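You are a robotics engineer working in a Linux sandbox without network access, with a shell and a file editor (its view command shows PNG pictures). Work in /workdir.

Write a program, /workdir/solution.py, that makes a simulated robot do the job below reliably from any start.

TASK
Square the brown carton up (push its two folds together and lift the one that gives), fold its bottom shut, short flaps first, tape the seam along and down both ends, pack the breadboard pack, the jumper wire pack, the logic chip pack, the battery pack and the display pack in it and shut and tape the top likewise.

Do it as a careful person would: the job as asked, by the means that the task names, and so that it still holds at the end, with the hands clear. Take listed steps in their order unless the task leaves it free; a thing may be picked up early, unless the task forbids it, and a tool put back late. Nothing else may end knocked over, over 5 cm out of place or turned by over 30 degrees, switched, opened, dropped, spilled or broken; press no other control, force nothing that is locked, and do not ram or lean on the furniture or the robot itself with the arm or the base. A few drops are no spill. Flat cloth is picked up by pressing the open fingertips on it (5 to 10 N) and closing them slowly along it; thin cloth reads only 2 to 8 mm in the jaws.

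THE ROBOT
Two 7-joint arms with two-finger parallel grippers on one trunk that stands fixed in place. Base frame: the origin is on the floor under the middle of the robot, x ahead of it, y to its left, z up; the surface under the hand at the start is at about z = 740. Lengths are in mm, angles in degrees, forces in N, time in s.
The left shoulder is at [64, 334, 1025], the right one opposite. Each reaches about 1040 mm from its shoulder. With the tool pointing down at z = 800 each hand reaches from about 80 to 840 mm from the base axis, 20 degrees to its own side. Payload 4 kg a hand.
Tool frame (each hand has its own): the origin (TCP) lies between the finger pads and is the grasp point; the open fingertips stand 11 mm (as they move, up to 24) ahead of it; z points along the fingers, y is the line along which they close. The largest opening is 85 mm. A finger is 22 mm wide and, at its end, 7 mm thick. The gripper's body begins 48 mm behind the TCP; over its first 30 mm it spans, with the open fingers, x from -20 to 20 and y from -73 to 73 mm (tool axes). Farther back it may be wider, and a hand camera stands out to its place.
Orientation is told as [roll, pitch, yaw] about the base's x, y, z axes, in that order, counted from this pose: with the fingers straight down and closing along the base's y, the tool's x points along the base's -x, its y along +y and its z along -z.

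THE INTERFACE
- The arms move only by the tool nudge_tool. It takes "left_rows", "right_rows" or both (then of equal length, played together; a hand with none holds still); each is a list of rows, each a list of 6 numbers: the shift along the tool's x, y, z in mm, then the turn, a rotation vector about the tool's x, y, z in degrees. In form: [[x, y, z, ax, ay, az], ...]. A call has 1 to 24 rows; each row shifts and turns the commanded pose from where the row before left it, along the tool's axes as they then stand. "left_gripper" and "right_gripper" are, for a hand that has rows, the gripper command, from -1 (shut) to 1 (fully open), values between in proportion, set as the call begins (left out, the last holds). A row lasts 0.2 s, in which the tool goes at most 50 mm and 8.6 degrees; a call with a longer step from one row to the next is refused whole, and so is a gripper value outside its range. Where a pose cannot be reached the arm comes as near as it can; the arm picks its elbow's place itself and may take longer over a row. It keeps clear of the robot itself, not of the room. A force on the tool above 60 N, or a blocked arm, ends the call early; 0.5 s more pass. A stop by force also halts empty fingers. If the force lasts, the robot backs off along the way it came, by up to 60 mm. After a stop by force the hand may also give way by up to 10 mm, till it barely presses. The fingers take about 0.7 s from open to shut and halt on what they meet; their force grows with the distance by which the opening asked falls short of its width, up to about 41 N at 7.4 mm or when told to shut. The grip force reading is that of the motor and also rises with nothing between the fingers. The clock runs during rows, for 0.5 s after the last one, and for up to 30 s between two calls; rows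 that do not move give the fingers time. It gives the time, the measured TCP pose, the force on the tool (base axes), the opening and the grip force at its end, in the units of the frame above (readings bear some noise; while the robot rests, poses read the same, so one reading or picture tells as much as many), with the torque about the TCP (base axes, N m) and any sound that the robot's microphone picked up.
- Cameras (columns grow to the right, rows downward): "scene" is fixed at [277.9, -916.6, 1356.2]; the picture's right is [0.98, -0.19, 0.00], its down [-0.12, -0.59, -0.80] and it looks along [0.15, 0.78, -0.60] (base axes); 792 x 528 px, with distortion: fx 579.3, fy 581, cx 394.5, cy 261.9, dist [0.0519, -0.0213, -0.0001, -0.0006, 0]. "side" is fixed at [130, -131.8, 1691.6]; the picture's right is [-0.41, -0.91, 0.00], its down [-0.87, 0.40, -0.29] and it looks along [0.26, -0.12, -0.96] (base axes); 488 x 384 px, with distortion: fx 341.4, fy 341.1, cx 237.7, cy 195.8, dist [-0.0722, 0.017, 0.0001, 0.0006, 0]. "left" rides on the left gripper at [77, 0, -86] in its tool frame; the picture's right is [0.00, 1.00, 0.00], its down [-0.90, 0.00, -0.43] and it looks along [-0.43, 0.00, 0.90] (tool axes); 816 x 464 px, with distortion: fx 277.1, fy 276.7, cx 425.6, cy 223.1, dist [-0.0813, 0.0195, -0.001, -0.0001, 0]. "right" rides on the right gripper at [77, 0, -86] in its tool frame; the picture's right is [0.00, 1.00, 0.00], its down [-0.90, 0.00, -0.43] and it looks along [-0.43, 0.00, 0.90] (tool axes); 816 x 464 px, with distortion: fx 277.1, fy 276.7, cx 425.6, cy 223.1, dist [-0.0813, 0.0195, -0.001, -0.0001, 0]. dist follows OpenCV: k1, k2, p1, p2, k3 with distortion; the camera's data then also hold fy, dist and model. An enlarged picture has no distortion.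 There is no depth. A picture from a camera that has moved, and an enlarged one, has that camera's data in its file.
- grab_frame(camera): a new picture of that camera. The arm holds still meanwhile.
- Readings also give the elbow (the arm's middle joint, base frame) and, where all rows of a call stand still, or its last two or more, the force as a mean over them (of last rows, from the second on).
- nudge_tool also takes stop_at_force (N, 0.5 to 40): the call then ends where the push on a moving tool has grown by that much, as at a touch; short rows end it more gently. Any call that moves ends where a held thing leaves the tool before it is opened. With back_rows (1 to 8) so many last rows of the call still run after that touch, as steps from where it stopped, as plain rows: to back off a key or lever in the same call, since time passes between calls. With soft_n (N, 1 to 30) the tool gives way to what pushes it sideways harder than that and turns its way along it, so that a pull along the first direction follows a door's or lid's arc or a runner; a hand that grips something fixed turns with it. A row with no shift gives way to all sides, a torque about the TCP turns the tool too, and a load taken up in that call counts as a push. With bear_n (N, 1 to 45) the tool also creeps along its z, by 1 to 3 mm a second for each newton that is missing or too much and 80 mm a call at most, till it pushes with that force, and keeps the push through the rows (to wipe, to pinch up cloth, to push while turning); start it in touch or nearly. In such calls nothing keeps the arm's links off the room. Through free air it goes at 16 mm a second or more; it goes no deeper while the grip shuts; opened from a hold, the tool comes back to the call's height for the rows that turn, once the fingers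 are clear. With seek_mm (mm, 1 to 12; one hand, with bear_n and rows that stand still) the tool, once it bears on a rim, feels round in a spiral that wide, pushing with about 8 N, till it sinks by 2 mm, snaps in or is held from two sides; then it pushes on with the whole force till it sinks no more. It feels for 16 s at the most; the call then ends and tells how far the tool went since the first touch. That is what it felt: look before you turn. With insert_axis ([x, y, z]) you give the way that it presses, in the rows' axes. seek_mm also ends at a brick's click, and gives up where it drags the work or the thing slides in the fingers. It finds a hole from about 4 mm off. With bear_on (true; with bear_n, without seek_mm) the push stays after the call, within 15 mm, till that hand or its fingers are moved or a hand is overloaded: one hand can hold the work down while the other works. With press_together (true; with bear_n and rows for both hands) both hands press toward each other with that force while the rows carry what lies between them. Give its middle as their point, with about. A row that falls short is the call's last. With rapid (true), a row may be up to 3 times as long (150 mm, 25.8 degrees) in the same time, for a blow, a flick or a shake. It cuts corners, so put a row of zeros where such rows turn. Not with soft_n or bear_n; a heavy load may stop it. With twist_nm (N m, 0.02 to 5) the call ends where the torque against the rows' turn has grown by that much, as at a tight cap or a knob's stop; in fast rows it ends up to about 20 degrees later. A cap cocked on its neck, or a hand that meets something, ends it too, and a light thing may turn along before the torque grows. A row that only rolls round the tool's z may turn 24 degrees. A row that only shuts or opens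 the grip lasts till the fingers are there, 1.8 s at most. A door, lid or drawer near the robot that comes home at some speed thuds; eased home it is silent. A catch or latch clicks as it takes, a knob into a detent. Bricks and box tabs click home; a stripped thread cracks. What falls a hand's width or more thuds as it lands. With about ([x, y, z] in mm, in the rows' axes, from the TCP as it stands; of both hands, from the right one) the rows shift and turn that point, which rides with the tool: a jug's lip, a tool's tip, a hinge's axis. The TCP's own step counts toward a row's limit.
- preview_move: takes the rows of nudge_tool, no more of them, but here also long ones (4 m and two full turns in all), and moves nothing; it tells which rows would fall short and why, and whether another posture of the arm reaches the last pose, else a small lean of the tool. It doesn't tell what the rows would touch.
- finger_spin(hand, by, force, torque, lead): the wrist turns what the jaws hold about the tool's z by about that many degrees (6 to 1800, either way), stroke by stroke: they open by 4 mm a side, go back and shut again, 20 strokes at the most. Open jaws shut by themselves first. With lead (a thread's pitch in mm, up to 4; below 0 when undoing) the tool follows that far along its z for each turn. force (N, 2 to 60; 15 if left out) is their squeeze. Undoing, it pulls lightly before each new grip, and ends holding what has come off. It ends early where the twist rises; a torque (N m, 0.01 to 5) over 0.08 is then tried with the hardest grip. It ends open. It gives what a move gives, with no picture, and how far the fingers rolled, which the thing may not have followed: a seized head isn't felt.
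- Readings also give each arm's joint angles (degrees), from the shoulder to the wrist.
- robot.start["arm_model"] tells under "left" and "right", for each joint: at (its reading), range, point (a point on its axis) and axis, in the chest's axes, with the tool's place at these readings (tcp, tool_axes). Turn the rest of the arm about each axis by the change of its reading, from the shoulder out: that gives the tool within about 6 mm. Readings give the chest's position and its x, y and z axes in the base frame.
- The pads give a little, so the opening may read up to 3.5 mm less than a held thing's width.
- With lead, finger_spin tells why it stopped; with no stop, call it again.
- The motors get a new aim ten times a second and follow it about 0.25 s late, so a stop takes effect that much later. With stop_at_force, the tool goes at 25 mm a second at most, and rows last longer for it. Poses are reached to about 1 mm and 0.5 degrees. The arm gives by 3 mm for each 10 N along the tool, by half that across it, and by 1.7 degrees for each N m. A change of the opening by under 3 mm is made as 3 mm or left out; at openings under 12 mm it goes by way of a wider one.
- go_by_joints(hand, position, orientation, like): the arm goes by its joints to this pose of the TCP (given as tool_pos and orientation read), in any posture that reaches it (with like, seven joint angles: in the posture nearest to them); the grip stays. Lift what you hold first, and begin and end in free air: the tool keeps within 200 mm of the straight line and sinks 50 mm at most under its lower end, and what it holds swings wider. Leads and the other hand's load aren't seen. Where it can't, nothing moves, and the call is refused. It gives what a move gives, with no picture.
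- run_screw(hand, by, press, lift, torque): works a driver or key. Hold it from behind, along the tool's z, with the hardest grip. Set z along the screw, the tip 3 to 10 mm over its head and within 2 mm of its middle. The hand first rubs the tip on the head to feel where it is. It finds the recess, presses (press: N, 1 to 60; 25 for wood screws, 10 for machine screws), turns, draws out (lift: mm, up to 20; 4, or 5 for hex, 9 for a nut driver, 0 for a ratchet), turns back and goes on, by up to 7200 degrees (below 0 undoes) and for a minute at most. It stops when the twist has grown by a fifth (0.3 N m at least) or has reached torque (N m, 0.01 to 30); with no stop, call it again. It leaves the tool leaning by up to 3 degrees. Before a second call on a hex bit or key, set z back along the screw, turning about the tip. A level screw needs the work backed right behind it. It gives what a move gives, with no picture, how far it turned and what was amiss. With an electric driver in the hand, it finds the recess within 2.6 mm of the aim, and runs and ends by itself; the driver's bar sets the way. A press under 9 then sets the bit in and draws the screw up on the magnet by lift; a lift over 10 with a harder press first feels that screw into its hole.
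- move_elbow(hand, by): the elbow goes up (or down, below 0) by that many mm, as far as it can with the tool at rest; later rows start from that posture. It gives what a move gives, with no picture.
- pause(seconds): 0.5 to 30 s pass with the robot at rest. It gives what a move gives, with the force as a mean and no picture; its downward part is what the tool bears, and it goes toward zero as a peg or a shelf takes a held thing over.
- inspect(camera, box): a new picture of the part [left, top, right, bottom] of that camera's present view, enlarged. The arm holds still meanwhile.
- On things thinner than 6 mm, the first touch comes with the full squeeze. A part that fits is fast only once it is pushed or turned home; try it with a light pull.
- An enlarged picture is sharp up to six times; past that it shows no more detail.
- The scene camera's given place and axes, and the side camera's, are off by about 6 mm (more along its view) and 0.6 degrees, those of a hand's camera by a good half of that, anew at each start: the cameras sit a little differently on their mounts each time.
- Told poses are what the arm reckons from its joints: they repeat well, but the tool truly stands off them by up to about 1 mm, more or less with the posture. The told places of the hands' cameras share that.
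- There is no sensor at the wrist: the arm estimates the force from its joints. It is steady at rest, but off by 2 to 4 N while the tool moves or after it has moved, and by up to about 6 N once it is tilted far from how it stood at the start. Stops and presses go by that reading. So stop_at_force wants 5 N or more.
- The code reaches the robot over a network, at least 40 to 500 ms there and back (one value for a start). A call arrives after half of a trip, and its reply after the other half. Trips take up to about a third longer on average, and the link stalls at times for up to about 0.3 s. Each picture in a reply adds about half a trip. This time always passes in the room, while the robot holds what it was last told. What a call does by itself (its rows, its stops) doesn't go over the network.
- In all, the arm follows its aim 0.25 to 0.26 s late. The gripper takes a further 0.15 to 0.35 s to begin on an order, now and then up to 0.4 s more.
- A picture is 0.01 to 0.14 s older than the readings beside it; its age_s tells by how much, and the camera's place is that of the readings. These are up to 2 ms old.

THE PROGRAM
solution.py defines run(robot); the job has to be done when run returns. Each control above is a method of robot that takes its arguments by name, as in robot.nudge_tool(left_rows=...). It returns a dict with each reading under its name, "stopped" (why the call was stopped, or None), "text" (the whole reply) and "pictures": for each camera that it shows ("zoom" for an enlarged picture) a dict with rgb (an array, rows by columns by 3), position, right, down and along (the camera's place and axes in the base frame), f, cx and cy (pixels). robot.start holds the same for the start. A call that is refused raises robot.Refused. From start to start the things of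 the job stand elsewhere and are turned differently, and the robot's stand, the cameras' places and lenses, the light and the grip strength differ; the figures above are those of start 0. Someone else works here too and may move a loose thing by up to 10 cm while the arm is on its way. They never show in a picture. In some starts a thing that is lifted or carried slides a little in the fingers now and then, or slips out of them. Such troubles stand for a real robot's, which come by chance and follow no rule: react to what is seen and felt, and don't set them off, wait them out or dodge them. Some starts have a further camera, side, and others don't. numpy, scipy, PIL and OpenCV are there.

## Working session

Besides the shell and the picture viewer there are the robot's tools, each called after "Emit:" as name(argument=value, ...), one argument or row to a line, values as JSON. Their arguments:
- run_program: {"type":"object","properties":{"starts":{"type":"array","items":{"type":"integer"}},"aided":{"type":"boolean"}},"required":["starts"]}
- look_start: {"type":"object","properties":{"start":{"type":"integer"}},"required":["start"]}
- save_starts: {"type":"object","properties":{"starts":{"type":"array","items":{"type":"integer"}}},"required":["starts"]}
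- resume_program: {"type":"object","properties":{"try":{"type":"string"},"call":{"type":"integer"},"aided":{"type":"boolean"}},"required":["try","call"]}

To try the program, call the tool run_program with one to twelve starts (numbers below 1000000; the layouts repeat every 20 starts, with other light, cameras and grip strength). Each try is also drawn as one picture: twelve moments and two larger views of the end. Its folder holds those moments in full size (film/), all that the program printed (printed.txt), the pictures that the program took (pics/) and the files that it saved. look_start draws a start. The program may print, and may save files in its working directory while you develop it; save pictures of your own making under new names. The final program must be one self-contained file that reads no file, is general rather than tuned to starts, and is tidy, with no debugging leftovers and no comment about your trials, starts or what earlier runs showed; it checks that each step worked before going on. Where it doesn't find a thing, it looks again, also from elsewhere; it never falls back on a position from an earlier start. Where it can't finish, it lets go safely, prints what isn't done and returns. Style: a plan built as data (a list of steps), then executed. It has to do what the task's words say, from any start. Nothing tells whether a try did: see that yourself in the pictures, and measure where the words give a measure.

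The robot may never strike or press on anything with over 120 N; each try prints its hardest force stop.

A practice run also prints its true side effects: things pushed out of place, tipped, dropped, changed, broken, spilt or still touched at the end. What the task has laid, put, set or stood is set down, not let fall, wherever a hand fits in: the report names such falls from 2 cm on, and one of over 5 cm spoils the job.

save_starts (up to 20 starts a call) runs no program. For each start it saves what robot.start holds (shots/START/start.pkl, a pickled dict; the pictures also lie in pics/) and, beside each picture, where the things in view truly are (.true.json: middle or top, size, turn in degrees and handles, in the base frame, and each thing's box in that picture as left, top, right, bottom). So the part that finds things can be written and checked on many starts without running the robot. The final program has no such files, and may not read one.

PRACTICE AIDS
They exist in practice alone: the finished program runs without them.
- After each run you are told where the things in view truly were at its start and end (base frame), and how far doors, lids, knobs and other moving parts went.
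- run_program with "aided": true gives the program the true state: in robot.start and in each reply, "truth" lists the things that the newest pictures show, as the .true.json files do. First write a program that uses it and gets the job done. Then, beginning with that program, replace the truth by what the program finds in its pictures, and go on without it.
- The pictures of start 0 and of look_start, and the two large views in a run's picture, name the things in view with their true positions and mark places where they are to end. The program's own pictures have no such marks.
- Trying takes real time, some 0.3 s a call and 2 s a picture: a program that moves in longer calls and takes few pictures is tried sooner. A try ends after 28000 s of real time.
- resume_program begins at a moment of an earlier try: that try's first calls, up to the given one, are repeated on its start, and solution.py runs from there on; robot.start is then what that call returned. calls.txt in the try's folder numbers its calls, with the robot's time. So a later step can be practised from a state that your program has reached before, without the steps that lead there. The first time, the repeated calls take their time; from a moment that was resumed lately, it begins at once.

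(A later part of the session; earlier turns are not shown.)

```bash
cd /workdir && cat src/c_view.py src/c_eyes.py src/c_truth.py
```

```text
# ---------------------------------------------------------------- pictures

class View:
    """A picture with its camera. `mount` corrects the camera's told pose, in the camera's own axes."""

    def __init__(self, picture, mount=np.eye(4)):
        self.rgb = picture['rgb']
        axes = np.stack([picture['right'], picture['down'], picture['along']], 1)
        self.told = T(picture['position'], Rotation.from_matrix(axes).as_matrix())
        self.pose = self.told @ mount
        self.lens = np.array([[picture['f'], 0, picture['cx']], [0, picture.get('fy', picture['f']), picture['cy']],
                              [0, 0, 1.]])
        self.dist = np.array(picture.get('dist', np.zeros(5)), float)
        self.size = np.array(self.rgb.shape[1::-1])
        self.smooth = cv2.GaussianBlur(self.rgb.astype(np.float32), (0, 0), 0.8)
        self.clear = np.ones(self.rgb.shape[:2], np.uint8)

    def hide_fingers(self, tool, opening):
        """Mark the part of the picture that the hand itself fills."""
        half, tip = opening / 2, tip_ahead(opening)
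        for side in (-1, 1):
            parts = ([(x, y, z) for x in (-12, 12) for y, z in ((half - 1, tip + 1), (half + 9, tip + 1),
                                                                (half - 1, tip - 42), (half + 15, tip - 30))],
                     [(x, y, z) for x in (-20, 20) for y, z in ((half - 1, tip - 41), (half + 16, tip - 41),
                                                                (half / 2 - 5, -51), (76, -68))],
                     [(20, y, z) for y in (0, 30) for z in (-50, -60)])
            for part in parts:
                hull = cv2.convexHull(self.pixels(at(tool, np.multiply(part, [1, side, 1]))).astype(np.int32))
                cv2.fillConvexPoly(self.clear, hull, 0)
        self.clear = np.minimum.accumulate(self.clear, 0)

    def pixels(self, points):
        local = at(inv(self.pose), np.reshape(points, (-1, 3)))
        x, y = local[:, :2].T / np.maximum(local[:, 2], 1)
        k1, k2, p1, p2, k3 = self.dist
        r = np.minimum(x * x + y * y, 5)
        gain = 1 + r * (k1 + r * (k2 + r * k3))
        bent = np.stack([x * gain + 2 * p1 * x * y + p2 * (r + 2 * x * x),
                         y * gain + 2 * p2 * x * y + p1 * (r + 2 * y * y)], 1)
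        return bent * np.diag(self.lens)[:2] + self.lens[:2, 2]

    def rays(self, pixels):
        flat = cv2.undistortPointsIter(np.reshape(pixels, (-1, 1, 2)).astype(float), self.lens, self.dist,
                                       None, None, (3, 20, 1e-6)).reshape(-1, 2)
        return np.c_[flat, np.ones(len(flat))] @ self.pose[:3, :3].T

    def on_level(self, pixels, height):
        """Where the pixels' rays meet a level plane."""
        rays = self.rays(pixels)
        return self.pose[:3, 3] + rays * (height - self.pose[2, 3]) / np.minimum(rays[:, 2:], -1e-3)

    def inside(self, pixels, margin=3):
        """Which pixels lie in the picture and clear of the hand."""
        column, row = np.moveaxis(np.clip(pixels, 0, self.size - 1).astype(int), -1, 0)
        return ((pixels >= margin) & (pixels < self.size - margin)).all(-1) & (self.clear[row, column] > 0)

    def from_above(self, middle, reach, grain):
        """The level plane through a point as seen from straight above: colours, what is seen, and places."""
        steps = np.arange(-reach, reach + 1e-6, grain)
        places = np.stack(np.meshgrid(middle[0] + steps, middle[1] + steps, middle[2], indexing='ij'), -1)[:, :, 0]
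        pixels = self.pixels(places).reshape(len(steps), len(steps), 2)
        return self.sample(self.smooth, pixels), self.inside(pixels, 1), places

    def sample(self, image, pixels):
        pixels = np.asarray(pixels, np.float32)
        return cv2.remap(image, pixels[..., 0], pixels[..., 1], cv2.INTER_LINEAR, borderMode=cv2.BORDER_REPLICATE)

    def edges(self, image, points, beyond, reach):
        """Where the image falls most steeply on the way from each point toward its partner in `beyond`.

        Returns the pixels found, the directions of search and the steepness there.
        """
        start = self.pixels(points)
        way = self.pixels(beyond) - start
        way /= np.maximum(norm(way, axis=1, keepdims=True), 1e-9)
        steps = np.arange(-reach - 1, reach + 1.01, 0.5)
        profile = self.sample(image, start[:, None] + way[:, None] * steps[:, None])
        fall = profile[:, :-2] - profile[:, 2:]
        best, rows = fall[:, 1:-1].argmax(1) + 1, np.arange(len(start))
        before, peak, after = (fall[rows, best + k] for k in (-1, 0, 1))
        between = np.clip((after - before) / np.maximum(2 * (2 * peak - before - after), 1e-9), -1, 1)
        found = start + way * (steps[best + 1] + 0.5 * between)[:, None]
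        return found, way, np.where(self.inside(found) & self.inside(start), peak, -1)


def fit_outline(view, image, outline, start, reaches, least, spread, expected=None):
    """Fit the numbers of a model so that its outline lies on the image's falling edges.

    outline(numbers) gives points on the edges and points just beyond them; spread tells how far each
    number may lie from the one expected. Returns the numbers and the share of the outline that fits.
    """
    numbers = np.array(start, float)
    expected = numbers if expected is None else expected
    for reach in reaches:
        found, way, steepness = view.edges(image, *outline(numbers), reach)
        seen = steepness > least

        def misses(trial):
            off = ((view.pixels(outline(trial)[0]) - found) * way).sum(1)
            return np.r_[off[seen], (trial - expected) / spread]

        result = least_squares(misses, numbers, loss='cauchy', f_scale=max(0.4, reach / 8), max_nfev=25)
        numbers = result.x
    return numbers, (abs(result.fun[:seen.sum()]) < 1.2).sum() / max((steepness != -1).sum(), len(seen) / 2)


def line(a, b, out, count):
    """Points along an edge, and points just beyond it."""
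    points = np.linspace(a, b, count)
    return points, points + 0.3 * np.asarray(out, float)


def joined(lines):
    return tuple(np.concatenate(part) for part in zip(*lines))


def find_mount(picture, tool):
    """How a hand's camera sits off its told place, from the light strips on the sides of the open fingers."""
    view = View(picture)
    light = view.smooth.sum(2)

    def outline(shift):
        lines = []
        for side in (-1, 1):
            inner, outer = side * 44.25, side * 49.5
            lines += [line([FINGER, inner, -24], [FINGER, inner, 4], [0, -side, 0], 20),
                      line([FINGER, outer, -25], [FINGER, outer, -14], [0, side, 0], 10),
                      line([FINGER, inner + 1.2 * side, -26.5], [FINGER, outer - 1.2 * side, -26.5], [0, 0, -1], 14)]
        return [at(tool, points + shift) for points in joined(lines)]

    grid = np.mgrid[-12:12.1:1.5, -12:12.1:1.5, -15:15.1:1.5].reshape(3, -1).T
    points, beyond = outline(np.zeros(3))
    points = points + (grid @ tool[:3, :3].T)[:, None]
    inner, outer = (view.sample(light, view.pixels(points + sign * 5 * (beyond - outline(np.zeros(3))[0]))
                                .reshape(len(grid), -1, 2)) for sign in (-1, 1))
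    best = np.clip(np.log((inner + 20) / (outer + 20)), -1, 0.5).mean(1).argmax()
    shift, share = fit_outline(view, light, outline, grid[best], (6, 5, 4, 3, 2), 0.02 * np.median(inner[best]), 10)
    return T(view.told[:3, :3].T @ tool[:3, :3] @ -shift), share


def red_patches(view):
    """The outlines of the red patches in a picture, the largest first."""
    red, green, blue = np.moveaxis(view.smooth, 2, 0)
    mask = (green < 0.55 * red) & (blue < 0.5 * red) & (red > 30) & (green - blue < 0.17 * red)
    mask = cv2.morphologyEx(mask.astype(np.uint8), cv2.MORPH_OPEN, np.ones((3, 3), np.uint8))
    patches = cv2.findContours(mask, cv2.RETR_EXTERNAL, cv2.CHAIN_APPROX_NONE)[0]
    return sorted((p[:, 0].astype(float) for p in patches if cv2.contourArea(p) > 60), key=len, reverse=True)


def dark_ring(view, patch):
    """The middle of the dark line round a patch."""
    rim = patch[view.inside(patch, 7)][::2]
    out = rim - patch.mean(0)
    out /= norm(out, axis=1, keepdims=True)
    steps = np.arange(-4, 5.01, 0.25)
    darkest = view.sample(view.smooth[..., 0], rim[:, None] + out[:, None] * steps[:, None]).argmin(1)
    return (rim + out * steps[darkest, None])[(darkest > 2) & (darkest < len(steps) - 3)]


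def off_hub(view, ring, gun):
    """How far the ring's pixels lie from the hub's rim, with the gun at this pose."""
    into = inv(gun @ T(HUB_AT))
    rays, eye = view.rays(ring) @ into[:3, :3].T, at(into, view.pose[:3, 3])
    return norm(eye[:2] - rays[:, :2] * eye[2] / rays[:, 2:], axis=1) - HUB


def gun_on_table(view):
    """The pose of the gun as it lies, from its red hub and handle."""
    level = TABLE + GUN_HEIGHT
    patches = red_patches(view)[:8]
    for patch in patches:
        middle = view.on_level(patch, level + HUB_AT[2])[:, :2]
        if not 1.6 * HUB < np.ptp(middle, axis=0).max() < 2.4 * HUB:
            continue
        ring = dark_ring(view, patch)
        if len(ring) < 15:
            continue
        fit = least_squares(lambda xy: off_hub(view, ring, T(np.r_[xy - HUB_AT[:2], level])), middle.mean(0),
                            loss='soft_l1', f_scale=0.5)
        if np.percentile(abs(fit.fun), 70) > 1.8:
            continue
        for other in patches:
            rim = view.on_level(other, level + 10)[:, :2]
            centre, size, turn = cv2.minAreaRect(rim.astype(np.float32))
            back = np.array(centre) - fit.x
            if other is not patch and 95 < max(size) < 160 and min(size) < 50 and 105 < norm(back) < 155:
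                along = turn + (90 if size[1] > size[0] else 0)
                axes = Rz(heading(-back) + wrap(along - heading(-back), 180))
                return T(np.r_[fit.x - (axes @ HUB_AT)[:2], level], axes)
    return None


def gun_in_hand(view, tool, grip):
    """The tool's pose in the gun's frame, from the hub as the holding hand's camera sees it."""
    def slid(numbers):
        return T(HANDLE_AT + numbers[:3], Ry(numbers[3]) @ Rx(numbers[4])) @ T(-HANDLE_AT)

    gun = tool @ inv(grip)
    expected = view.pixels(at(gun, HUB_AT))[0]
    for patch in red_patches(view)[:3]:
        if norm(patch.mean(0) - expected) < 110 and np.ptp(patch[:, 0]) > 110:
            ring = dark_ring(view, patch)
            if len(ring) > 50:
                fit = least_squares(lambda numbers: off_hub(view, ring, gun @ slid(numbers)), np.zeros(5),
                                    loss='soft_l1', f_scale=0.2)
                if np.percentile(abs(fit.fun), 70) < 0.4:
                    return inv(slid(fit.x * [1, 1, 1, 1, 0])) @ grip
    return None
def card_mask(view):
    red, green, blue = np.moveaxis(view.smooth, 2, 0)
    return (red > 1.14 * green) & (red > 1.55 * blue) & (red > 15)


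def along_edges(corners, count):
    """Points on the edges of four-cornered faces, and the edges' directions there."""
    ways = np.roll(corners, -1, 1) - corners
    shares = (np.arange(count)[:, None] + 0.5) / count
    return corners[:, :, None] + ways[:, :, None] * shares, np.repeat(ways[:, :, None], count, 2)


def silhouette(view, corners, scale):
    """A picture, at this scale, of where these faces are seen."""
    image = np.zeros((view.size[::-1] * scale).astype(int), np.uint8)
    rims = np.linspace(corners, np.roll(corners, -1, 1), 4, endpoint=False, axis=2)
    for rim in view.pixels(rims).reshape(len(corners), -1, 2):
        cv2.fillPoly(image, [np.round(((np.clip(rim, -999, 1999) + 0.5) * scale - 0.5) * 16).astype(np.int32)], 1, shift=4)
    return image


def place_roughly(view, mask, corners_at, height, yaws, reach):
    """The shift and the turn at which a model covers most of a mask and least of what lies round it."""
    scale, numbers = 0.25, np.zeros(3)
    small = cv2.resize(((mask - 0.4) * view.clear).astype(np.float32), None, fx=scale, fy=scale, interpolation=cv2.INTER_AREA)
    for reach, turns in ((reach, yaws), (30, (-6, -3, 0, 3, 6)), (10, (-2, 0, 2))):
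        middle = np.r_[corners_at(numbers)[..., :2].mean((0, 1)), height]
        pixel = view.pixels(middle)[0]
        pad = int(reach * scale * view.lens[0, 0] / norm(middle - view.pose[:3, 3])) + 1
        wide, tried = np.pad(small, pad), []
        for turn in turns:
            inner = silhouette(view, corners_at(numbers + [0, 0, turn]), scale)
            shape = 2. * inner - cv2.dilate(inner, np.ones((7, 7), np.uint8))
            _, score, _, where = cv2.minMaxLoc(cv2.matchTemplate(wide, shape.astype(np.float32), cv2.TM_CCORR))
            tried.append((score - 0.2 * abs(numbers[2] + turn), turn, where))
        _, turn, where = max(tried)
        numbers += np.r_[(view.on_level(pixel + (np.array(where) - pad) / scale, height)[0] - middle)[:2], turn]
    return numbers


def fit_silhouette(view, image, corners_at, start, spread, reaches, least):
    """Fit a model's numbers so that its silhouette lies on the image's falling edges."""
    numbers = np.array(start, float)
    for reach in reaches:
        corners = corners_at(numbers)
        points, ways = (part.reshape(-1, 3) for part in along_edges(corners, 20))
        rays, pixels = points - view.pose[:3, 3], view.pixels(points)
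        out = np.cross(ways, rays)
        out *= (norm(rays, axis=1) / np.maximum(norm(out, axis=1), 1e-9) / view.lens[0, 0])[:, None]
        covered = silhouette(view, corners, 2)
        left, right = (view.sample(covered, 2 * np.array([view.pixels(points + side * k * out) for k in (1, 2.5)]) + 0.5)
                       for side in (1, -1))
        rim = np.flatnonzero((abs(left.sum(0, int) - right.sum(0, int)) == 2) & view.inside(pixels))
        rim = rim[np.unique(pixels[rim] // 4, axis=0, return_index=True)[1]]
        if len(rim) < 20:
            return numbers, 0.
        beyond = (out * np.where(left[0], -1, 1)[:, None])[rim]

        def outline(trial):
            found = along_edges(corners_at(trial), 20)[0].reshape(-1, 3)[rim]
            return found, found + beyond

        numbers, share = fit_outline(view, image, outline, numbers, (reach,), least, spread, start)
    dev_rim[0] = outline(numbers)[0]  #dev
    return numbers, share


def carton_in(view, guess, reach=130, yaws=range(-30, 31, 6)):
    """The carton as the picture shows it, and the share of its outline that fits."""
    mask = card_mask(view)
    red, green, blue = np.moveaxis(view.smooth, 2, 0)
    warmth = 2 * red - green - blue
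    rough = place_roughly(view, mask, lambda numbers: guess.varied(np.r_[numbers, np.zeros(5)]).corners(),
                          (guess.highest() + guess.frame[2, 3]) / 2, yaws, reach)
    spread = np.r_[30, 30, 10, 1.0, np.where(abs(guess.flaps - 45) < 38, 2, 0.1)]
    least = 0.1 * np.median(warmth[mask]) if mask.any() else 5
    numbers, share = fit_silhouette(view, warmth, lambda numbers: guess.varied(numbers).corners(),
                                    np.r_[rough, np.zeros(5)], spread, (10, 6, 4, 3), least)
    return guess.varied(numbers), share


def colours(image):
    """Hue, saturation and value."""
    return np.moveaxis(cv2.cvtColor(image / 255, cv2.COLOR_RGB2HSV), 2, 0)


def tinted(image, hues, least):
    hue, saturation, value = colours(image)
    return ((hue - hues[0]) % 360 < hues[1] - hues[0]) & (saturation > least) & (value > 0.07)


def mat_mask(image):
    return tinted(image, (95, 175), 0.15)


def table_edges(views):
    """The x of the mat's front edge and the y of its right edge."""
    fronts, rights = [], []
    for view in views:
        image, seen, places = view.from_above([500, -450, TABLE], 500, 4)
        mat = cv2.morphologyEx((mat_mask(image) & seen).astype(np.uint8), cv2.MORPH_OPEN, np.ones((3, 3), np.uint8)) > 0
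        for edges, axis in ((fronts, 0), (rights, 1)):
            for cells, lit, where in zip(*(np.moveaxis(part, axis, 1) for part in (mat, seen, places))):
                first = cells.argmax()
                if cells.sum() > 15 and first > 5 and lit[first - 5]:
                    edges.append(where[first, axis])
    return (np.percentile(fronts, 20), np.percentile(rights, 20)) if min(len(fronts), len(rights)) > 10 else None


def tray_in(view, front):
    """The pose of the black tray."""
    image, seen, places = view.from_above([front + 250, 60, TABLE + 8], 330, 2)
    hue, saturation, value = colours(image)
    mat = np.median(value[mat_mask(image) & seen]) if (mat_mask(image) & seen).any() else 0.5
    dark = seen & (places[..., 0] > front - 8) & (value < 0.75 * mat) & ~tinted(image, (90, 250), 0.17) & (saturation < 0.45)
    dark = cv2.morphologyEx(dark.astype(np.uint8), cv2.MORPH_OPEN, np.ones((2, 2), np.uint8))
    for patch in cv2.findContours(dark, cv2.RETR_EXTERNAL, cv2.CHAIN_APPROX_SIMPLE)[0]:
        centre, size, turn = cv2.minAreaRect(places[patch[:, 0, 1], patch[:, 0, 0], :2].astype(np.float32))
        if (abs(np.sort(size)[::-1] - TRAY[:2]) < 30).all():
            return T([*centre, TABLE + TRAY[2] / 2], Rz(turn + 90 * (size[1] > size[0])))
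    return None


def pack_image(view, pack):
    """How much each pixel has of a pack's colour, with its white print filled in."""
    colour = tinted(view.smooth, pack.hues, pack.saturation).astype(np.uint8)
    return cv2.GaussianBlur(colour.astype(np.float32), (0, 0), 1.0)


def pack_in(view, pack, near, reach):
    """The pose of a pack that lies level near a point, and the share of its outline that fits."""
    length, width, height = pack.size
    image, seen, places = view.from_above(near + UP * height / 2, reach + 60, 2)
    _, saturation, value = colours(image)
    colour, white = (np.where(seen, part, 0.3).astype(np.float32)
                     for part in (tinted(image, pack.hues, pack.saturation), (saturation < 0.3) & (value > 0.4)))
    cells, tried = np.moveaxis(np.mgrid[-60:61:2, -60:61:2], 0, 2), []
    for yaw in range(0, 180, 6):
        x, y = np.moveaxis(abs(cells @ Rz(yaw)[:2, :2]), 2, 0)
        inside = (x < length / 2) & (y < width / 2)
        inside, ends, label, ring = (part.astype(np.float32) / part.sum() for part in (
            inside, inside & (x > 0.28 * length), (x < 0.1 * length) & (y < 0.38 * width),
            (x < length / 2 + 7) & (y < width / 2 + 7) & ~inside))
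        score = (cv2.matchTemplate(colour, 0.6 * (inside + ends) - 0.5 * ring, cv2.TM_CCORR)
                 + cv2.matchTemplate(white, 0.6 * inside + 0.3 * (label - ring), cv2.TM_CCORR))
        tried.append((score.max(), yaw, np.unravel_index(score.argmax(), score.shape)))
    score, yaw, (row, column) = max(tried)
    dev_rim[1:] = [score]  #dev
    if score < 0.8:
        return None

    def pose(numbers):
        return T([*numbers[:2], near[2]], Rz(numbers[2]))

    numbers, share = fit_silhouette(view, pack_image(view, pack), lambda numbers: box(pose(numbers), pack.size),
                                    [*places[row + 30, column + 30, :2], yaw], [3, 3, 3], (6, 4, 3), 0.1)
    dev_rim[1:] = [score, share]  #dev
    return pose(numbers)


def pack_in_hand(view, pack, pose):
    """The pose of a held pack, which may have slid and pivoted between the fingers."""
    def slid(numbers):
        return pose @ T([numbers[0], 0, numbers[1]], Ry(numbers[2]))

    numbers, share = fit_silhouette(view, pack_image(view, pack), lambda numbers: box(slid(numbers), pack.size),
                                    np.zeros(3), [10, 3, 2], (25, 14, 8, 4), 0.1)
    dev_rim[1:] = [numbers, share]  #dev
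    return slid(numbers) if share > 0.4 else pose


dev_rim = [0]  #dev


class Eyes:
    def __init__(self, arms):
        self.arms=arms; self.mount={h:np.eye(4) if dev.dry or 'left' not in arms.now.get('pictures',{}) or arms.now['t']>1 else find_mount(arms.now['pictures'][h],arms.pose(h))[0] for h in HANDS}
    def view(self,hand): return View(self.arms.picture(hand),self.mount[hand])
    def find_carton(self, c):
        self.arms.picture('left'); dev.keep('carton',c)
        if not dev.dry: dev.true_carton(c)
    def find_gun(self, g):
        v=self.view('right'); dev.keep('gun',g)
        if dev.dry: return g
        f=gun_on_table(v); t=dev.true_gun(); dev.log('  gun',None if f is None else (f1((inv(t)@f)[:3,3]),round(heading((inv(t)@f)[:3,0]),1)))
        return t if f is None else f
    def find_grip(self, grip):
        v=self.view('right')
        if dev.dry: return T(HANDLE_AT,attitude(0,38,180))
        f=gun_in_hand(v,self.arms.pose('right'),grip)
        dev.log('  grip',None if f is None else (f1(at(GUN_GRIP@inv(f),ROLLER_AT)-ROLLER_AT),'lean %.1f'%norm(lean_and_facing(f)[0])))
        return grip if f is None else f
    def find_pack(self, hand, name, guess):
        self.arms.picture(hand); dev.keep(name,guess)
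        if dev.dry: return guess
        if name not in dev.fresh: self.arms.picture('scene')
        t=dev.truth[name]; dev.log('  ',name,t['centre'],t['yaw'],t['tilt']); return T(t['centre'],Rz(t['yaw']+90))
```

```bash
cd /workdir && cat src/d_job.py
```

```text
# ---------------------------------------------------------------- the job

ACROSS = -20.0          # the carton's yaw with a short flap by each hand
WATCH = -70.0           # the way that the hands' cameras face while they look at it
REACH = 722.0           # from a shoulder to its wrist


def taping_yaw(place):
    """The carton's yaw at which the right arm reaches its far end and the gun's handle passes the shoulder."""
    return -56 - 0.15 * (place[0] - 420) + 0.12 * (place[1] + 240)


class Job:
    def __init__(self, robot):
        self.arms = Arms(robot)
        self.eyes = Eyes(self.arms)
        self.carton = None
        self.place = None       # where the carton is worked on
        self.gun = None
        self.gun_home = None
        self.grip = GUN_GRIP    # the right hand's pose in the gun's frame
        self.flat = None
        self.packs = {}         # where each lies
        self.packed = []
        self.packer = 'left'

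    # ------------------------------------------------------------ looking

    @staticmethod
    def camera_over(place, height, lean=15.):
        """The pose that has a hand's camera this high over a place of the table, looking nearly straight down."""
        axes = attitude(0, lean, 180)
        return T(np.r_[place[:2], TABLE + height] - axes @ CAMERA_AT, axes)

    def watch_pose(self, top):
        """From here the left camera looks straight down on the carton."""
        ahead = T(top[:3, 3], Rz(WATCH))
        return ahead @ tips_at([-100, 0, 190], attitude(0, 25, 180), OPEN)

    def aside_pose(self, top):
        """Here the right hand waits out of the left camera's view."""
        return T(top[:3, 3], Rz(WATCH)) @ tips_at([215, 0, 170], attitude(0, 10, 0), OPEN)

    def look_at_carton(self):
        carton, arms = self.carton, self.arms
        top = T(np.r_[carton.frame[:2, 3], carton.highest() - 60])
        if not arms.holding['right'] and not arms.is_near('right', self.aside_pose(top)):
            arms.go(right=self.aside_pose(top))
        if not arms.is_near('left', self.watch_pose(top)) or arms.opening('left') < OPEN - 5:
            arms.go(left=self.watch_pose(top), lw=OPEN)
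        self.eyes.find_carton(carton)
        return carton.top()

    # ------------------------------------------------------------ squaring

    def square_carton(self):
        """Push the folds together, lift the right one, and bend the walls well past square so that they stay."""
        arms, flat = self.arms, self.flat

        slide = np.clip(flat[1, 3] + 260, 75, 140)

        def shift(angle):
            return -slide * (1 - cos(min(angle, 90)))

        def stop(angle, push, lean=0.):
            corner = [0, 106 - push + shift(angle) + 3 * sin(angle), 1.5 + 2 * FINGER * sin(lean)]
            return flat @ T(corner, Rx(-lean)) @ tips_at([0, FINGER, 0], attitude(90), 44)

        def lift(angle, push, lean=0., low=6., press=0.):
            fold = [0, -105 + shift(angle) - (151 - press) * cos(angle) + push - 1.5 * sin(angle),
                    8 + (150 - press) * sin(angle - 2 * cos(min(angle, 90))) - 3 * sin(angle)]
            return flat @ T(fold, Rx(-lean)) @ tips_at([0, -FINGER, -low], attitude(-90), 44)

        def both(stages, **options):
            arms.move(left=[stop(*stage[:3]) for stage in stages],
                      right=[lift(*stage[:2], *stage[3:]) for stage in stages], **options)

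        left, right = stop(2, -5), lift(2, -7)
        arms.move(left=raised(left, 120), right=raised(right, 120), lw=44, rw=44)
        arms.move(left=raised(left, 15), right=raised(right, 15), step=35)
        arms.move(left=left, right=right, step=8)
        dev.note('down')  #dev
        both([(2, 0, 0), (2, 18, 0)], step=5)
        dev.note('squeezed')  #dev
        both([(4, 20, 0), (7, 16, 0), (12, 10, 0), (20, 5, 0), (30, 3, 0)], step=5)
        dev.note('a30')  #dev
        both([(45, 2, 8, 5, 9), (60, 2, 15, 18, 12)], step=12, turn=6)
        dev.note('a60')  #dev
        both([(75, 1, 22, 33, 15), (90, 1, 28, 45, 17, 6)], step=12, turn=6)
        dev.note('a90')  #dev
        dev.zoom(raised(flat, 80), 600)  #dev
        arms.keep_pressing('right')
        out = arms.aimed['left'] @ T([15, 0, -15])
        arms.move(left=[out, T(flat[:3, :3] @ [0, 60, 50]) @ out, T(flat[:3, :3] @ [0, 190, 130]) @ out], step=25)
        dev.note('out')  #dev
        arms.move(right=[lift(105, 1, 45, 19, 7), lift(120, 1, 45, 20, 8), lift(130, 1, 45, 20, 8)], step=8)
        dev.note('a120')  #dev
        arms.move(right=raised(lift(138, 1, 45, 20, 8), -14), step=4, stop_at_force=8)
        dev.note('a135')  #dev
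        dev.zoom(raised(flat, 80), 600)  #dev
        arms.pause(7)
        dev.note('held')  #dev
        arms.move(right=[lift(angle, 0, 45, 20, 6) for angle in (125, 115, 105, 95)] + [lift(90, -15, 45, 20)]
                  + [raised(lift(90, -30, 20, 10), 60)], step=15)
        dev.note('released')  #dev
        self.carton = Carton(flat @ T([0, shift(90), WIDTH + CARD], Ry(-90)))

    # ------------------------------------------------------------ turning the carton

    def tumble(self, walls, yaw, first):
        """Clamp two opposite walls between the hands, turn the carton a quarter over and set it on the work place.

        walls: 0 for the long ones, 1 for the ends; first: how far each hand leans away at the outset.
        """
        arms, carton = self.arms, self.carton
        self.look_at_carton()
        axis = carton.frame[:3, walls] * np.sign(carton.frame[1, walls])
        start, start_yaw = carton.frame[:3, 3], heading(axis) - 90
        turned = Rz(-start_yaw) @ carton.frame[:3, :3]

        def carrier(share, clear=0.):
            axes = Rz(start_yaw + share * (yaw - start_yaw)) @ Ry(90 * share)
            place = start[:2] + share * (self.place - start[:2])
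            return T(np.r_[place, carton.rest_height(axes @ turned) + clear], axes)

        def clamp(hand, gap):
            out = np.array([0, SIDE[hand], 0])
            axes = Ry(first[hand]) @ attitude(-90 * SIDE[hand], 58, 90 * SIDE[hand])
            return touching(out * ((WIDTH, LENGTH)[walls] + CARD + gap), out, axes, 56)

        def both(stages, **options):
            arms.move(**{h: [frame @ clamp(h, gap) for frame, gap in stages] for h in HANDS}, **options)

        above = carton.highest() - start[2] + 20
        both([(carrier(0, above), 35), (carrier(0), 25)], lw=56, rw=56)
        dev.note('beside')  #dev
        both([(carrier(0), 4), (carrier(0), -9)], step=12)
        dev.note('clamped')  #dev
        both([(carrier(0, 25), -9)], step=15)
        dev.note('lifted')  #dev
        both([(carrier(share, 25), -9) for share in np.linspace(0, 1, 10)[1:]], step=25, turn=6)
        dev.note('turned')  #dev
        dev.zoom(carrier(1, 25), 700)  #dev
        both([(carrier(1, 5), -9), (carrier(1), -9)], step=8)
        dev.note('set')  #dev
        both([(carrier(1), 3), (carrier(1), 25)], step=12)
        carton.frame = carrier(1) @ T(rotation=turned)
        above = carton.highest() - carton.frame[2, 3] + 20
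        both([(carrier(1, above), 35)])

    def stand_bottom_up(self):
        yaw = heading(self.carton.frame[:3, 1]) - 90
        self.tumble(1, ACROSS, {'left': np.clip(2 * yaw - 25, -45, 5), 'right': -20})

    def turn_over(self, yaw):
        self.tumble(0, yaw, {'left': -10, 'right': -65})
        carton = self.carton
        if carton.frame[2, 2] < -0.9:
            carton.frame = carton.frame @ T(rotation=Rx(180))
            carton.flaps, carton.under, carton.skew = np.zeros(4), np.full(4, 90.), -carton.skew
            dev.end = 'top'  #dev

    def turn_carton(self, wanted=None):
        """Slide the carton by one long flap to the work place, and turn it to the yaw wanted, or for taping."""
        arms, carton, wanted = self.arms, self.carton, wanted or taping_yaw(self.place)
        for attempt in range(4):
            top = self.look_at_carton()
            yaw = heading(top[:3, 0])
            if norm(top[:2, 3] - self.place) < 15 and abs(wrap(yaw - wanted)) < 5:
                return
            if attempt == 3:
                raise Trouble('the carton does not stay at the work place')
            pinch = T([WIDTH - 55 * sin(carton.flaps[1]), WIDTH * sin(carton.skew), 55 - CARD], attitude(90))
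            goal = T(np.r_[self.place, top[2, 3]], Rz(wanted))
            arms.move(left=T([0, 60, 0]) @ arms.aimed['left'], right=raised(top @ pinch, 70), rw=50)
            arms.move(right=top @ pinch, step=25)
            arms.move(rw=0, wait=4)
            dev.note('pinched')  #dev
            way = [T(top[:3, 3] + t * (goal[:3, 3] - top[:3, 3]), Rz(yaw + t * wrap(wanted - yaw))) @ raised(pinch, 2)
                   for t in np.linspace(0, 1, 6)]
            arms.move(right=way + [goal @ pinch], step=15, turn=5)
            arms.move(rw=40, wait=3)
            arms.move(right=raised(goal @ pinch, 80))
            carton.frame = goal @ T([0, 0, -LID])

    # ------------------------------------------------------------ flaps

    def fold_short_flaps(self, bend):
        """Both hands push the short flaps in past level at once, and hold them till they have set."""
        arms, carton = self.arms, self.carton
        top = self.look_at_carton()

        def pose(hand, fold, gap=0.):
            side = SIDE[hand]
            out, up = np.array([0, side, 0.]), np.array([0, 0, 1.])
            normal = out * cos(fold) + up * sin(fold)
            point = (np.array([0, side * LENGTH, SHORT_HINGE - LID]) + 55 * (up * cos(fold) - out * sin(fold))
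                     + normal * (CARD + gap))
            return top @ touching(point, normal, attitude(90 * side, 12, 90 * side), 0)

        def both(folds, gap=0., lift=0., **options):
            arms.move(**{h: [raised(pose(h, f, gap), lift) for f in folds] for h in HANDS}, **options)

        both([0], 18, 70, lw=0, rw=0)
        both([0], 18)
        dev.note('beside')  #dev
        both(np.linspace(0, bend, 10), step=12)
        dev.note('bent')  #dev
        dev.zoom(top)  #dev
        arms.pause(12)
        both(np.linspace(bend, 60, 5), step=20)
        both([55], 10, 80)
        carton.flaps[2:] = 0.6 * bend

    def fold_long_flaps(self):
        """The right hand keeps the short flaps level while the left folds its flap; then the right folds its own."""
        arms, carton = self.arms, self.carton
        top = self.look_at_carton()

        def bridge(height):
            return top @ tips_at([50, 0, SHORT_HINGE - LID + CARD + height], attitude(0), OPEN)

        def on_edge(fold, gap=0.):
            lean = np.interp(fold, [0, 50], [24, 40])
            edge = np.array([-WIDTH + FLAP * sin(fold) - CARD * cos(fold), 20, FLAP * cos(fold) + CARD * (sin(fold) - 1)])
            slope = min(lean, 90 - fold)
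            heel = edge - 14 * np.array([cos(slope), 0, sin(slope)]) + [0, 0, gap]
            axes = attitude(0, lean, 180)
            return top @ tips_at(heel + FINGER * axes[:, 0], axes, 60)

        def outside(fold, gap=0.):
            normal = np.array([cos(fold), 0, sin(fold)])
            point = np.array([WIDTH - 55 * sin(fold), 10, 55 * cos(fold) - CARD]) + normal * (CARD + gap)
            return top @ touching(point, normal, attitude(0, 28, 0), 60)

        start = carton.flaps[0]
        arms.move(left=on_edge(start, 50), right=bridge(130), lw=60, rw=OPEN)
        arms.move(left=on_edge(start, 8), right=bridge(35), step=30)
        arms.move(right=bridge(-2), step=12)
        dev.note('bridge')  #dev
        arms.move(left=[on_edge(start, -5), on_edge(10, -6), on_edge(20, -6)], step=6)
        dev.note('n20')  #dev
        arms.move(left=[on_edge(35, -5), on_edge(50, -4)], step=8)
        dev.note('n50')  #dev
        dev.zoom(top)  #dev
        arms.keep_pressing('left')
        arms.move(right=[bridge(60), bridge(110)], step=30)
        arms.move(left=[on_edge(65, -4), on_edge(80, -4), on_edge(90, -11)], right=raised(outside(0, 20), 50), rw=60, step=12)
        arms.keep_pressing('left')
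        dev.note('n90')  #dev
        arms.move(right=[outside(0, 20), outside(0, 5)], step=25)
        arms.move(right=[outside(f) for f in (0, 10, 20, 35)], step=8)
        dev.note('f35')  #dev
        arms.move(right=[outside(50, -1), outside(68, -3)], step=8)
        dev.note('f68')  #dev
        dev.zoom(top)  #dev
        arms.keep_pressing('right')
        arms.move(left=[on_edge(90), on_edge(75), on_edge(60), on_edge(45), on_edge(40, 30)], step=15)
        arms.move(right=[outside(80, -4), outside(90, -6)], step=8)
        dev.note('f90')  #dev
        arms.pause(5)
        arms.move(right=[outside(75), outside(60), outside(45), raised(outside(40), 40)], step=15)
        carton.flaps[:] = 48, 48, 88, 88

    # ------------------------------------------------------------ packing

    def packing_pose(self, hand, stack):
        """The tool's attitude, and the stack's place on the seam, in the carton's frame."""
        side = SIDE[hand]
        if stack == 0:
            return attitude(-90 * side), 35 * side
        return attitude(90 * side, 15, 90 * side), -53 * side

    def pack(self, name):
        """Take a pack across its width and set it on its stack in the carton."""
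        arms, carton, hand = self.arms, self.carton, self.packer
        (_, width, height), _, stack = PACKS[name]
        axes, along = self.packing_pose(hand, stack)
        grip = tips_at([0, 0, 7 - height / 2], Rz(-lean_and_facing(T(rotation=axes))[1]) @ axes, width)

        def lying():
            pack = self.packs[name]
            return min((pack @ T(rotation=Rz(turn)) @ grip for turn in (0, 180)),
                       key=lambda pose: abs(wrap(heading(pose[:3, 0]) - arms.outward(hand, pose))))

        clear = carton.frame[2, 3] + LONG_HINGE + FLAP + 30
        arms.move_one(hand, raised(lying(), clear - lying()[2, 3]), width + 18)
        self.packs[name] = self.eyes.find_pack(hand, name, self.packs[name])
        for attempt in range(6):
            before = lying()
            arms.move_one(hand, raised(before, 55), width + 18)
            self.packs[name] = self.eyes.find_pack(hand, name, self.packs[name])
            if norm(lying()[:3, 3] - before[:3, 3]) > 8:
                continue
            arms.move_one(hand, [raised(lying(), 35), lying()], step=15)
            arms.move_one(hand, opening=0, wait=4)
            dev.note('grip ' + name)  #dev
            if abs(arms.opening(hand) - width + 1) > 5:
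                arms.move_one(hand, opening=width + 18, wait=3)
                continue
            arms.holding[hand] = width
            try:
                arms.move_one(hand, [raised(lying(), 25), raised(lying(), clear - lying()[2, 3])], step=35)
                break
            except Dropped:
                dev.note('dropped')  #dev
        floor = -SHORT_HINGE + CARD + sum(PACKS[other][0][2] for other in self.packed if PACKS[other][2] == stack)
        goal = carton.frame @ tips_at([0, along, floor + 7], axes, width)
        arms.move_one(hand, raised(goal, clear - goal[2, 3]))
        self.eyes.find_pack(hand, name, arms.pose(hand) @ inv(grip))  #dev
        arms.move_one(hand, raised(goal, 8), step=25)
        dev.note('in')  #dev
        arms.move_one(hand, raised(goal, -6), step=3, stop_at_force=6)
        dev.note('set', f1(arms.pose(hand)[:3, 3] - goal[:3, 3]))  #dev
        arms.holding[hand] = 0
        arms.move_one(hand, opening=width + 8, wait=3)
        arms.move_one(hand, [raised(goal, 30), raised(goal, clear - goal[2, 3])], step=35)
        dev.note('out')  #dev
        self.packs[name] = self.eyes.find_pack(hand, name, goal @ inv(grip))
        self.packed.append(name)

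    # ------------------------------------------------------------ the tape gun

    def take_gun(self):
        arms = self.arms
        arms.move(right=raised(self.gun @ GUN_GRIP, 200) @ T([0, 0, 40]), rw=50)
        self.gun = self.eyes.find_gun(self.gun)
        arms.go(right=raised(self.gun @ GUN_GRIP, 60))
        self.gun = self.eyes.find_gun(self.gun)
        self.grip, grip = GUN_GRIP, self.gun @ GUN_GRIP
        arms.move(right=grip, step=20)
        arms.move(rw=0, wait=5)
        if not 17 < arms.opening('right') < 27:
            raise Trouble('the fingers did not close on the handle')
        arms.holding['right'] = 22
        arms.move(right=[raised(grip, 30), raised(grip, 200)], step=30)
        arms.go(right=T([40, 0, 0]) @ arms.aimed['right'])
        self.grip = self.eyes.find_grip(self.grip)
        dev.note('gun')  #dev

    def put_gun_down(self, where):
        arms = self.arms
        arms.move(right=raised(where @ self.grip, 200))
        arms.move(right=raised(where @ self.grip, 50), step=35)
        self.grip = self.eyes.find_grip(self.grip)
        grip = where @ self.grip
        arms.move(right=raised(grip, 10), step=20)
        arms.move(right=raised(grip, -5), step=4, stop_at_force=7)
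        dev.note('down', f1(arms.pose('right')[:3, 3] - grip[:3, 3]))  #dev
        arms.holding['right'] = 0
        arms.move(rw=50, wait=4)
        arms.move(right=[raised(arms.aimed['right'], 60), raised(where @ GUN_GRIP, 200) @ T([0, 0, 40])], step=35)
        self.gun = self.eyes.find_gun(where)

    def put_gun_back(self):
        self.put_gun_down(self.gun_home)

    def tape_seam(self):
        """Roll the tape up the far end, along the seam and down the near end, while the left hand holds."""
        arms, carton = self.arms, self.carton
        top = self.look_at_carton()

        def straddle(height):
            axes = attitude(55, 25, 235)
            return top @ tips_at(np.array([0, -55, height]) + FINGER * axes[:, 0], axes, OPEN)

        def anchor(height, x=-58):
            axes = attitude(0, 45, 180)
            return top @ tips_at(np.array([x, 0, height]) + FINGER * axes[:, 0], axes, OPEN)

        def roll(*stages, **options):
            arms.move(right=[top @ gun_upright(*stage) @ self.grip for stage in stages], **options)

        def beside(u):
            return top @ T([150, 0, 60], Ry(-35)) @ gun_upright(u, 0, -25) @ self.grip

        end = LENGTH + CARD + ROLLER
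        arms.move(left=straddle(70))
        arms.move(left=[straddle(45), straddle(-12)], step=12)
        arms.keep_pressing('left')
        dev.note('straddle')  #dev
        arms.move(right=beside(110))
        roll((end + 10, 30, -5), (end + 12, 5, -3))
        self.grip = self.eyes.find_grip(self.grip)
        roll((end + 8, -TAB, 1), step=25)
        roll((end - 8, -TAB, 1), step=5, wait=1)
        dev.note('wall')  #dev
        roll((end - 8, -6, 1), step=8)
        dev.note('up')  #dev
        roll((end - 8, 4, 1), (end - 11, 10, 0), (end - 20, 9.5, 0), (end - 30, 7, 0), step=4)
        dev.note('corner')  #dev
        roll((35, 6, -5), step=10)
        dev.note('half')  #dev
        arms.keep_pressing('right')
        arms.move(left=straddle(40), step=20)
        arms.move(left=[T(top[:3, :3] @ [-80, -10, 0]) @ straddle(50), anchor(40, -75), anchor(10)], step=35)
        dev.note('hop')  #dev
        arms.move(left=anchor(-13), step=8)
        arms.keep_pressing('left')
        self.grip = self.eyes.find_grip(self.grip)
        dev.note('anchor')  #dev
        roll((-10, 6, -15), (-60, 5, -38), (-104, 5, -52), step=10, turn=4)
        dev.note('end')  #dev
        roll((10 - end, 7, -52), (2 - end, 5, -52), (-end - 10, 2, -52), (-end - 10, -9, -52), (7 - end, -10, -52), step=4)
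        dev.note('over')  #dev
        roll((7 - end, -TAB, -52), step=8)
        dev.note('down')  #dev
        dev.zoom(top, 400)  #dev
        roll((4 - end, -TAB, -40), (-1 - end, -TAB, -25), step=6, turn=3)
        dev.note('cut')  #dev
        dev.zoom(top, 400)  #dev
        roll((-end - 30, -TAB, -20), step=15)
        dev.note('off')  #dev
        roll((-end - 35, 30, -30), step=25)
        arms.move(left=[anchor(10), anchor(90, -110)], step=30)
        arms.move(right=beside(-end))
        dev.note('away')  #dev
        carton.flaps[:] = 90


def plan():
    """The steps of the job: what each does, the method that does it and that method's arguments."""
    def shut(end, bend):
        return [('turn the carton for the short %s flaps' % end, Job.turn_carton, ACROSS),
                ('fold the short %s flaps' % end, Job.fold_short_flaps, bend),
                ('turn the carton for the long %s flaps' % end, Job.turn_carton),
                ('fold the long %s flaps' % end, Job.fold_long_flaps),
                ('take the tape gun', Job.take_gun),
                ('tape the %s' % end, Job.tape_seam),
                ('put the tape gun back', Job.put_gun_back)]

    return [('square the carton up', Job.square_carton),
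            ('stand it bottom up', Job.stand_bottom_up),
            *shut('bottom', 125),
            ('turn the carton on its end', Job.turn_over, 5),
            ('turn the carton on its bottom', Job.turn_over, 20),
            ('turn the carton for packing', Job.turn_carton, ACROSS),
            *[('pack the %s' % name, Job.pack, name) for name in PACKS],
            *shut('top', 103)]
```

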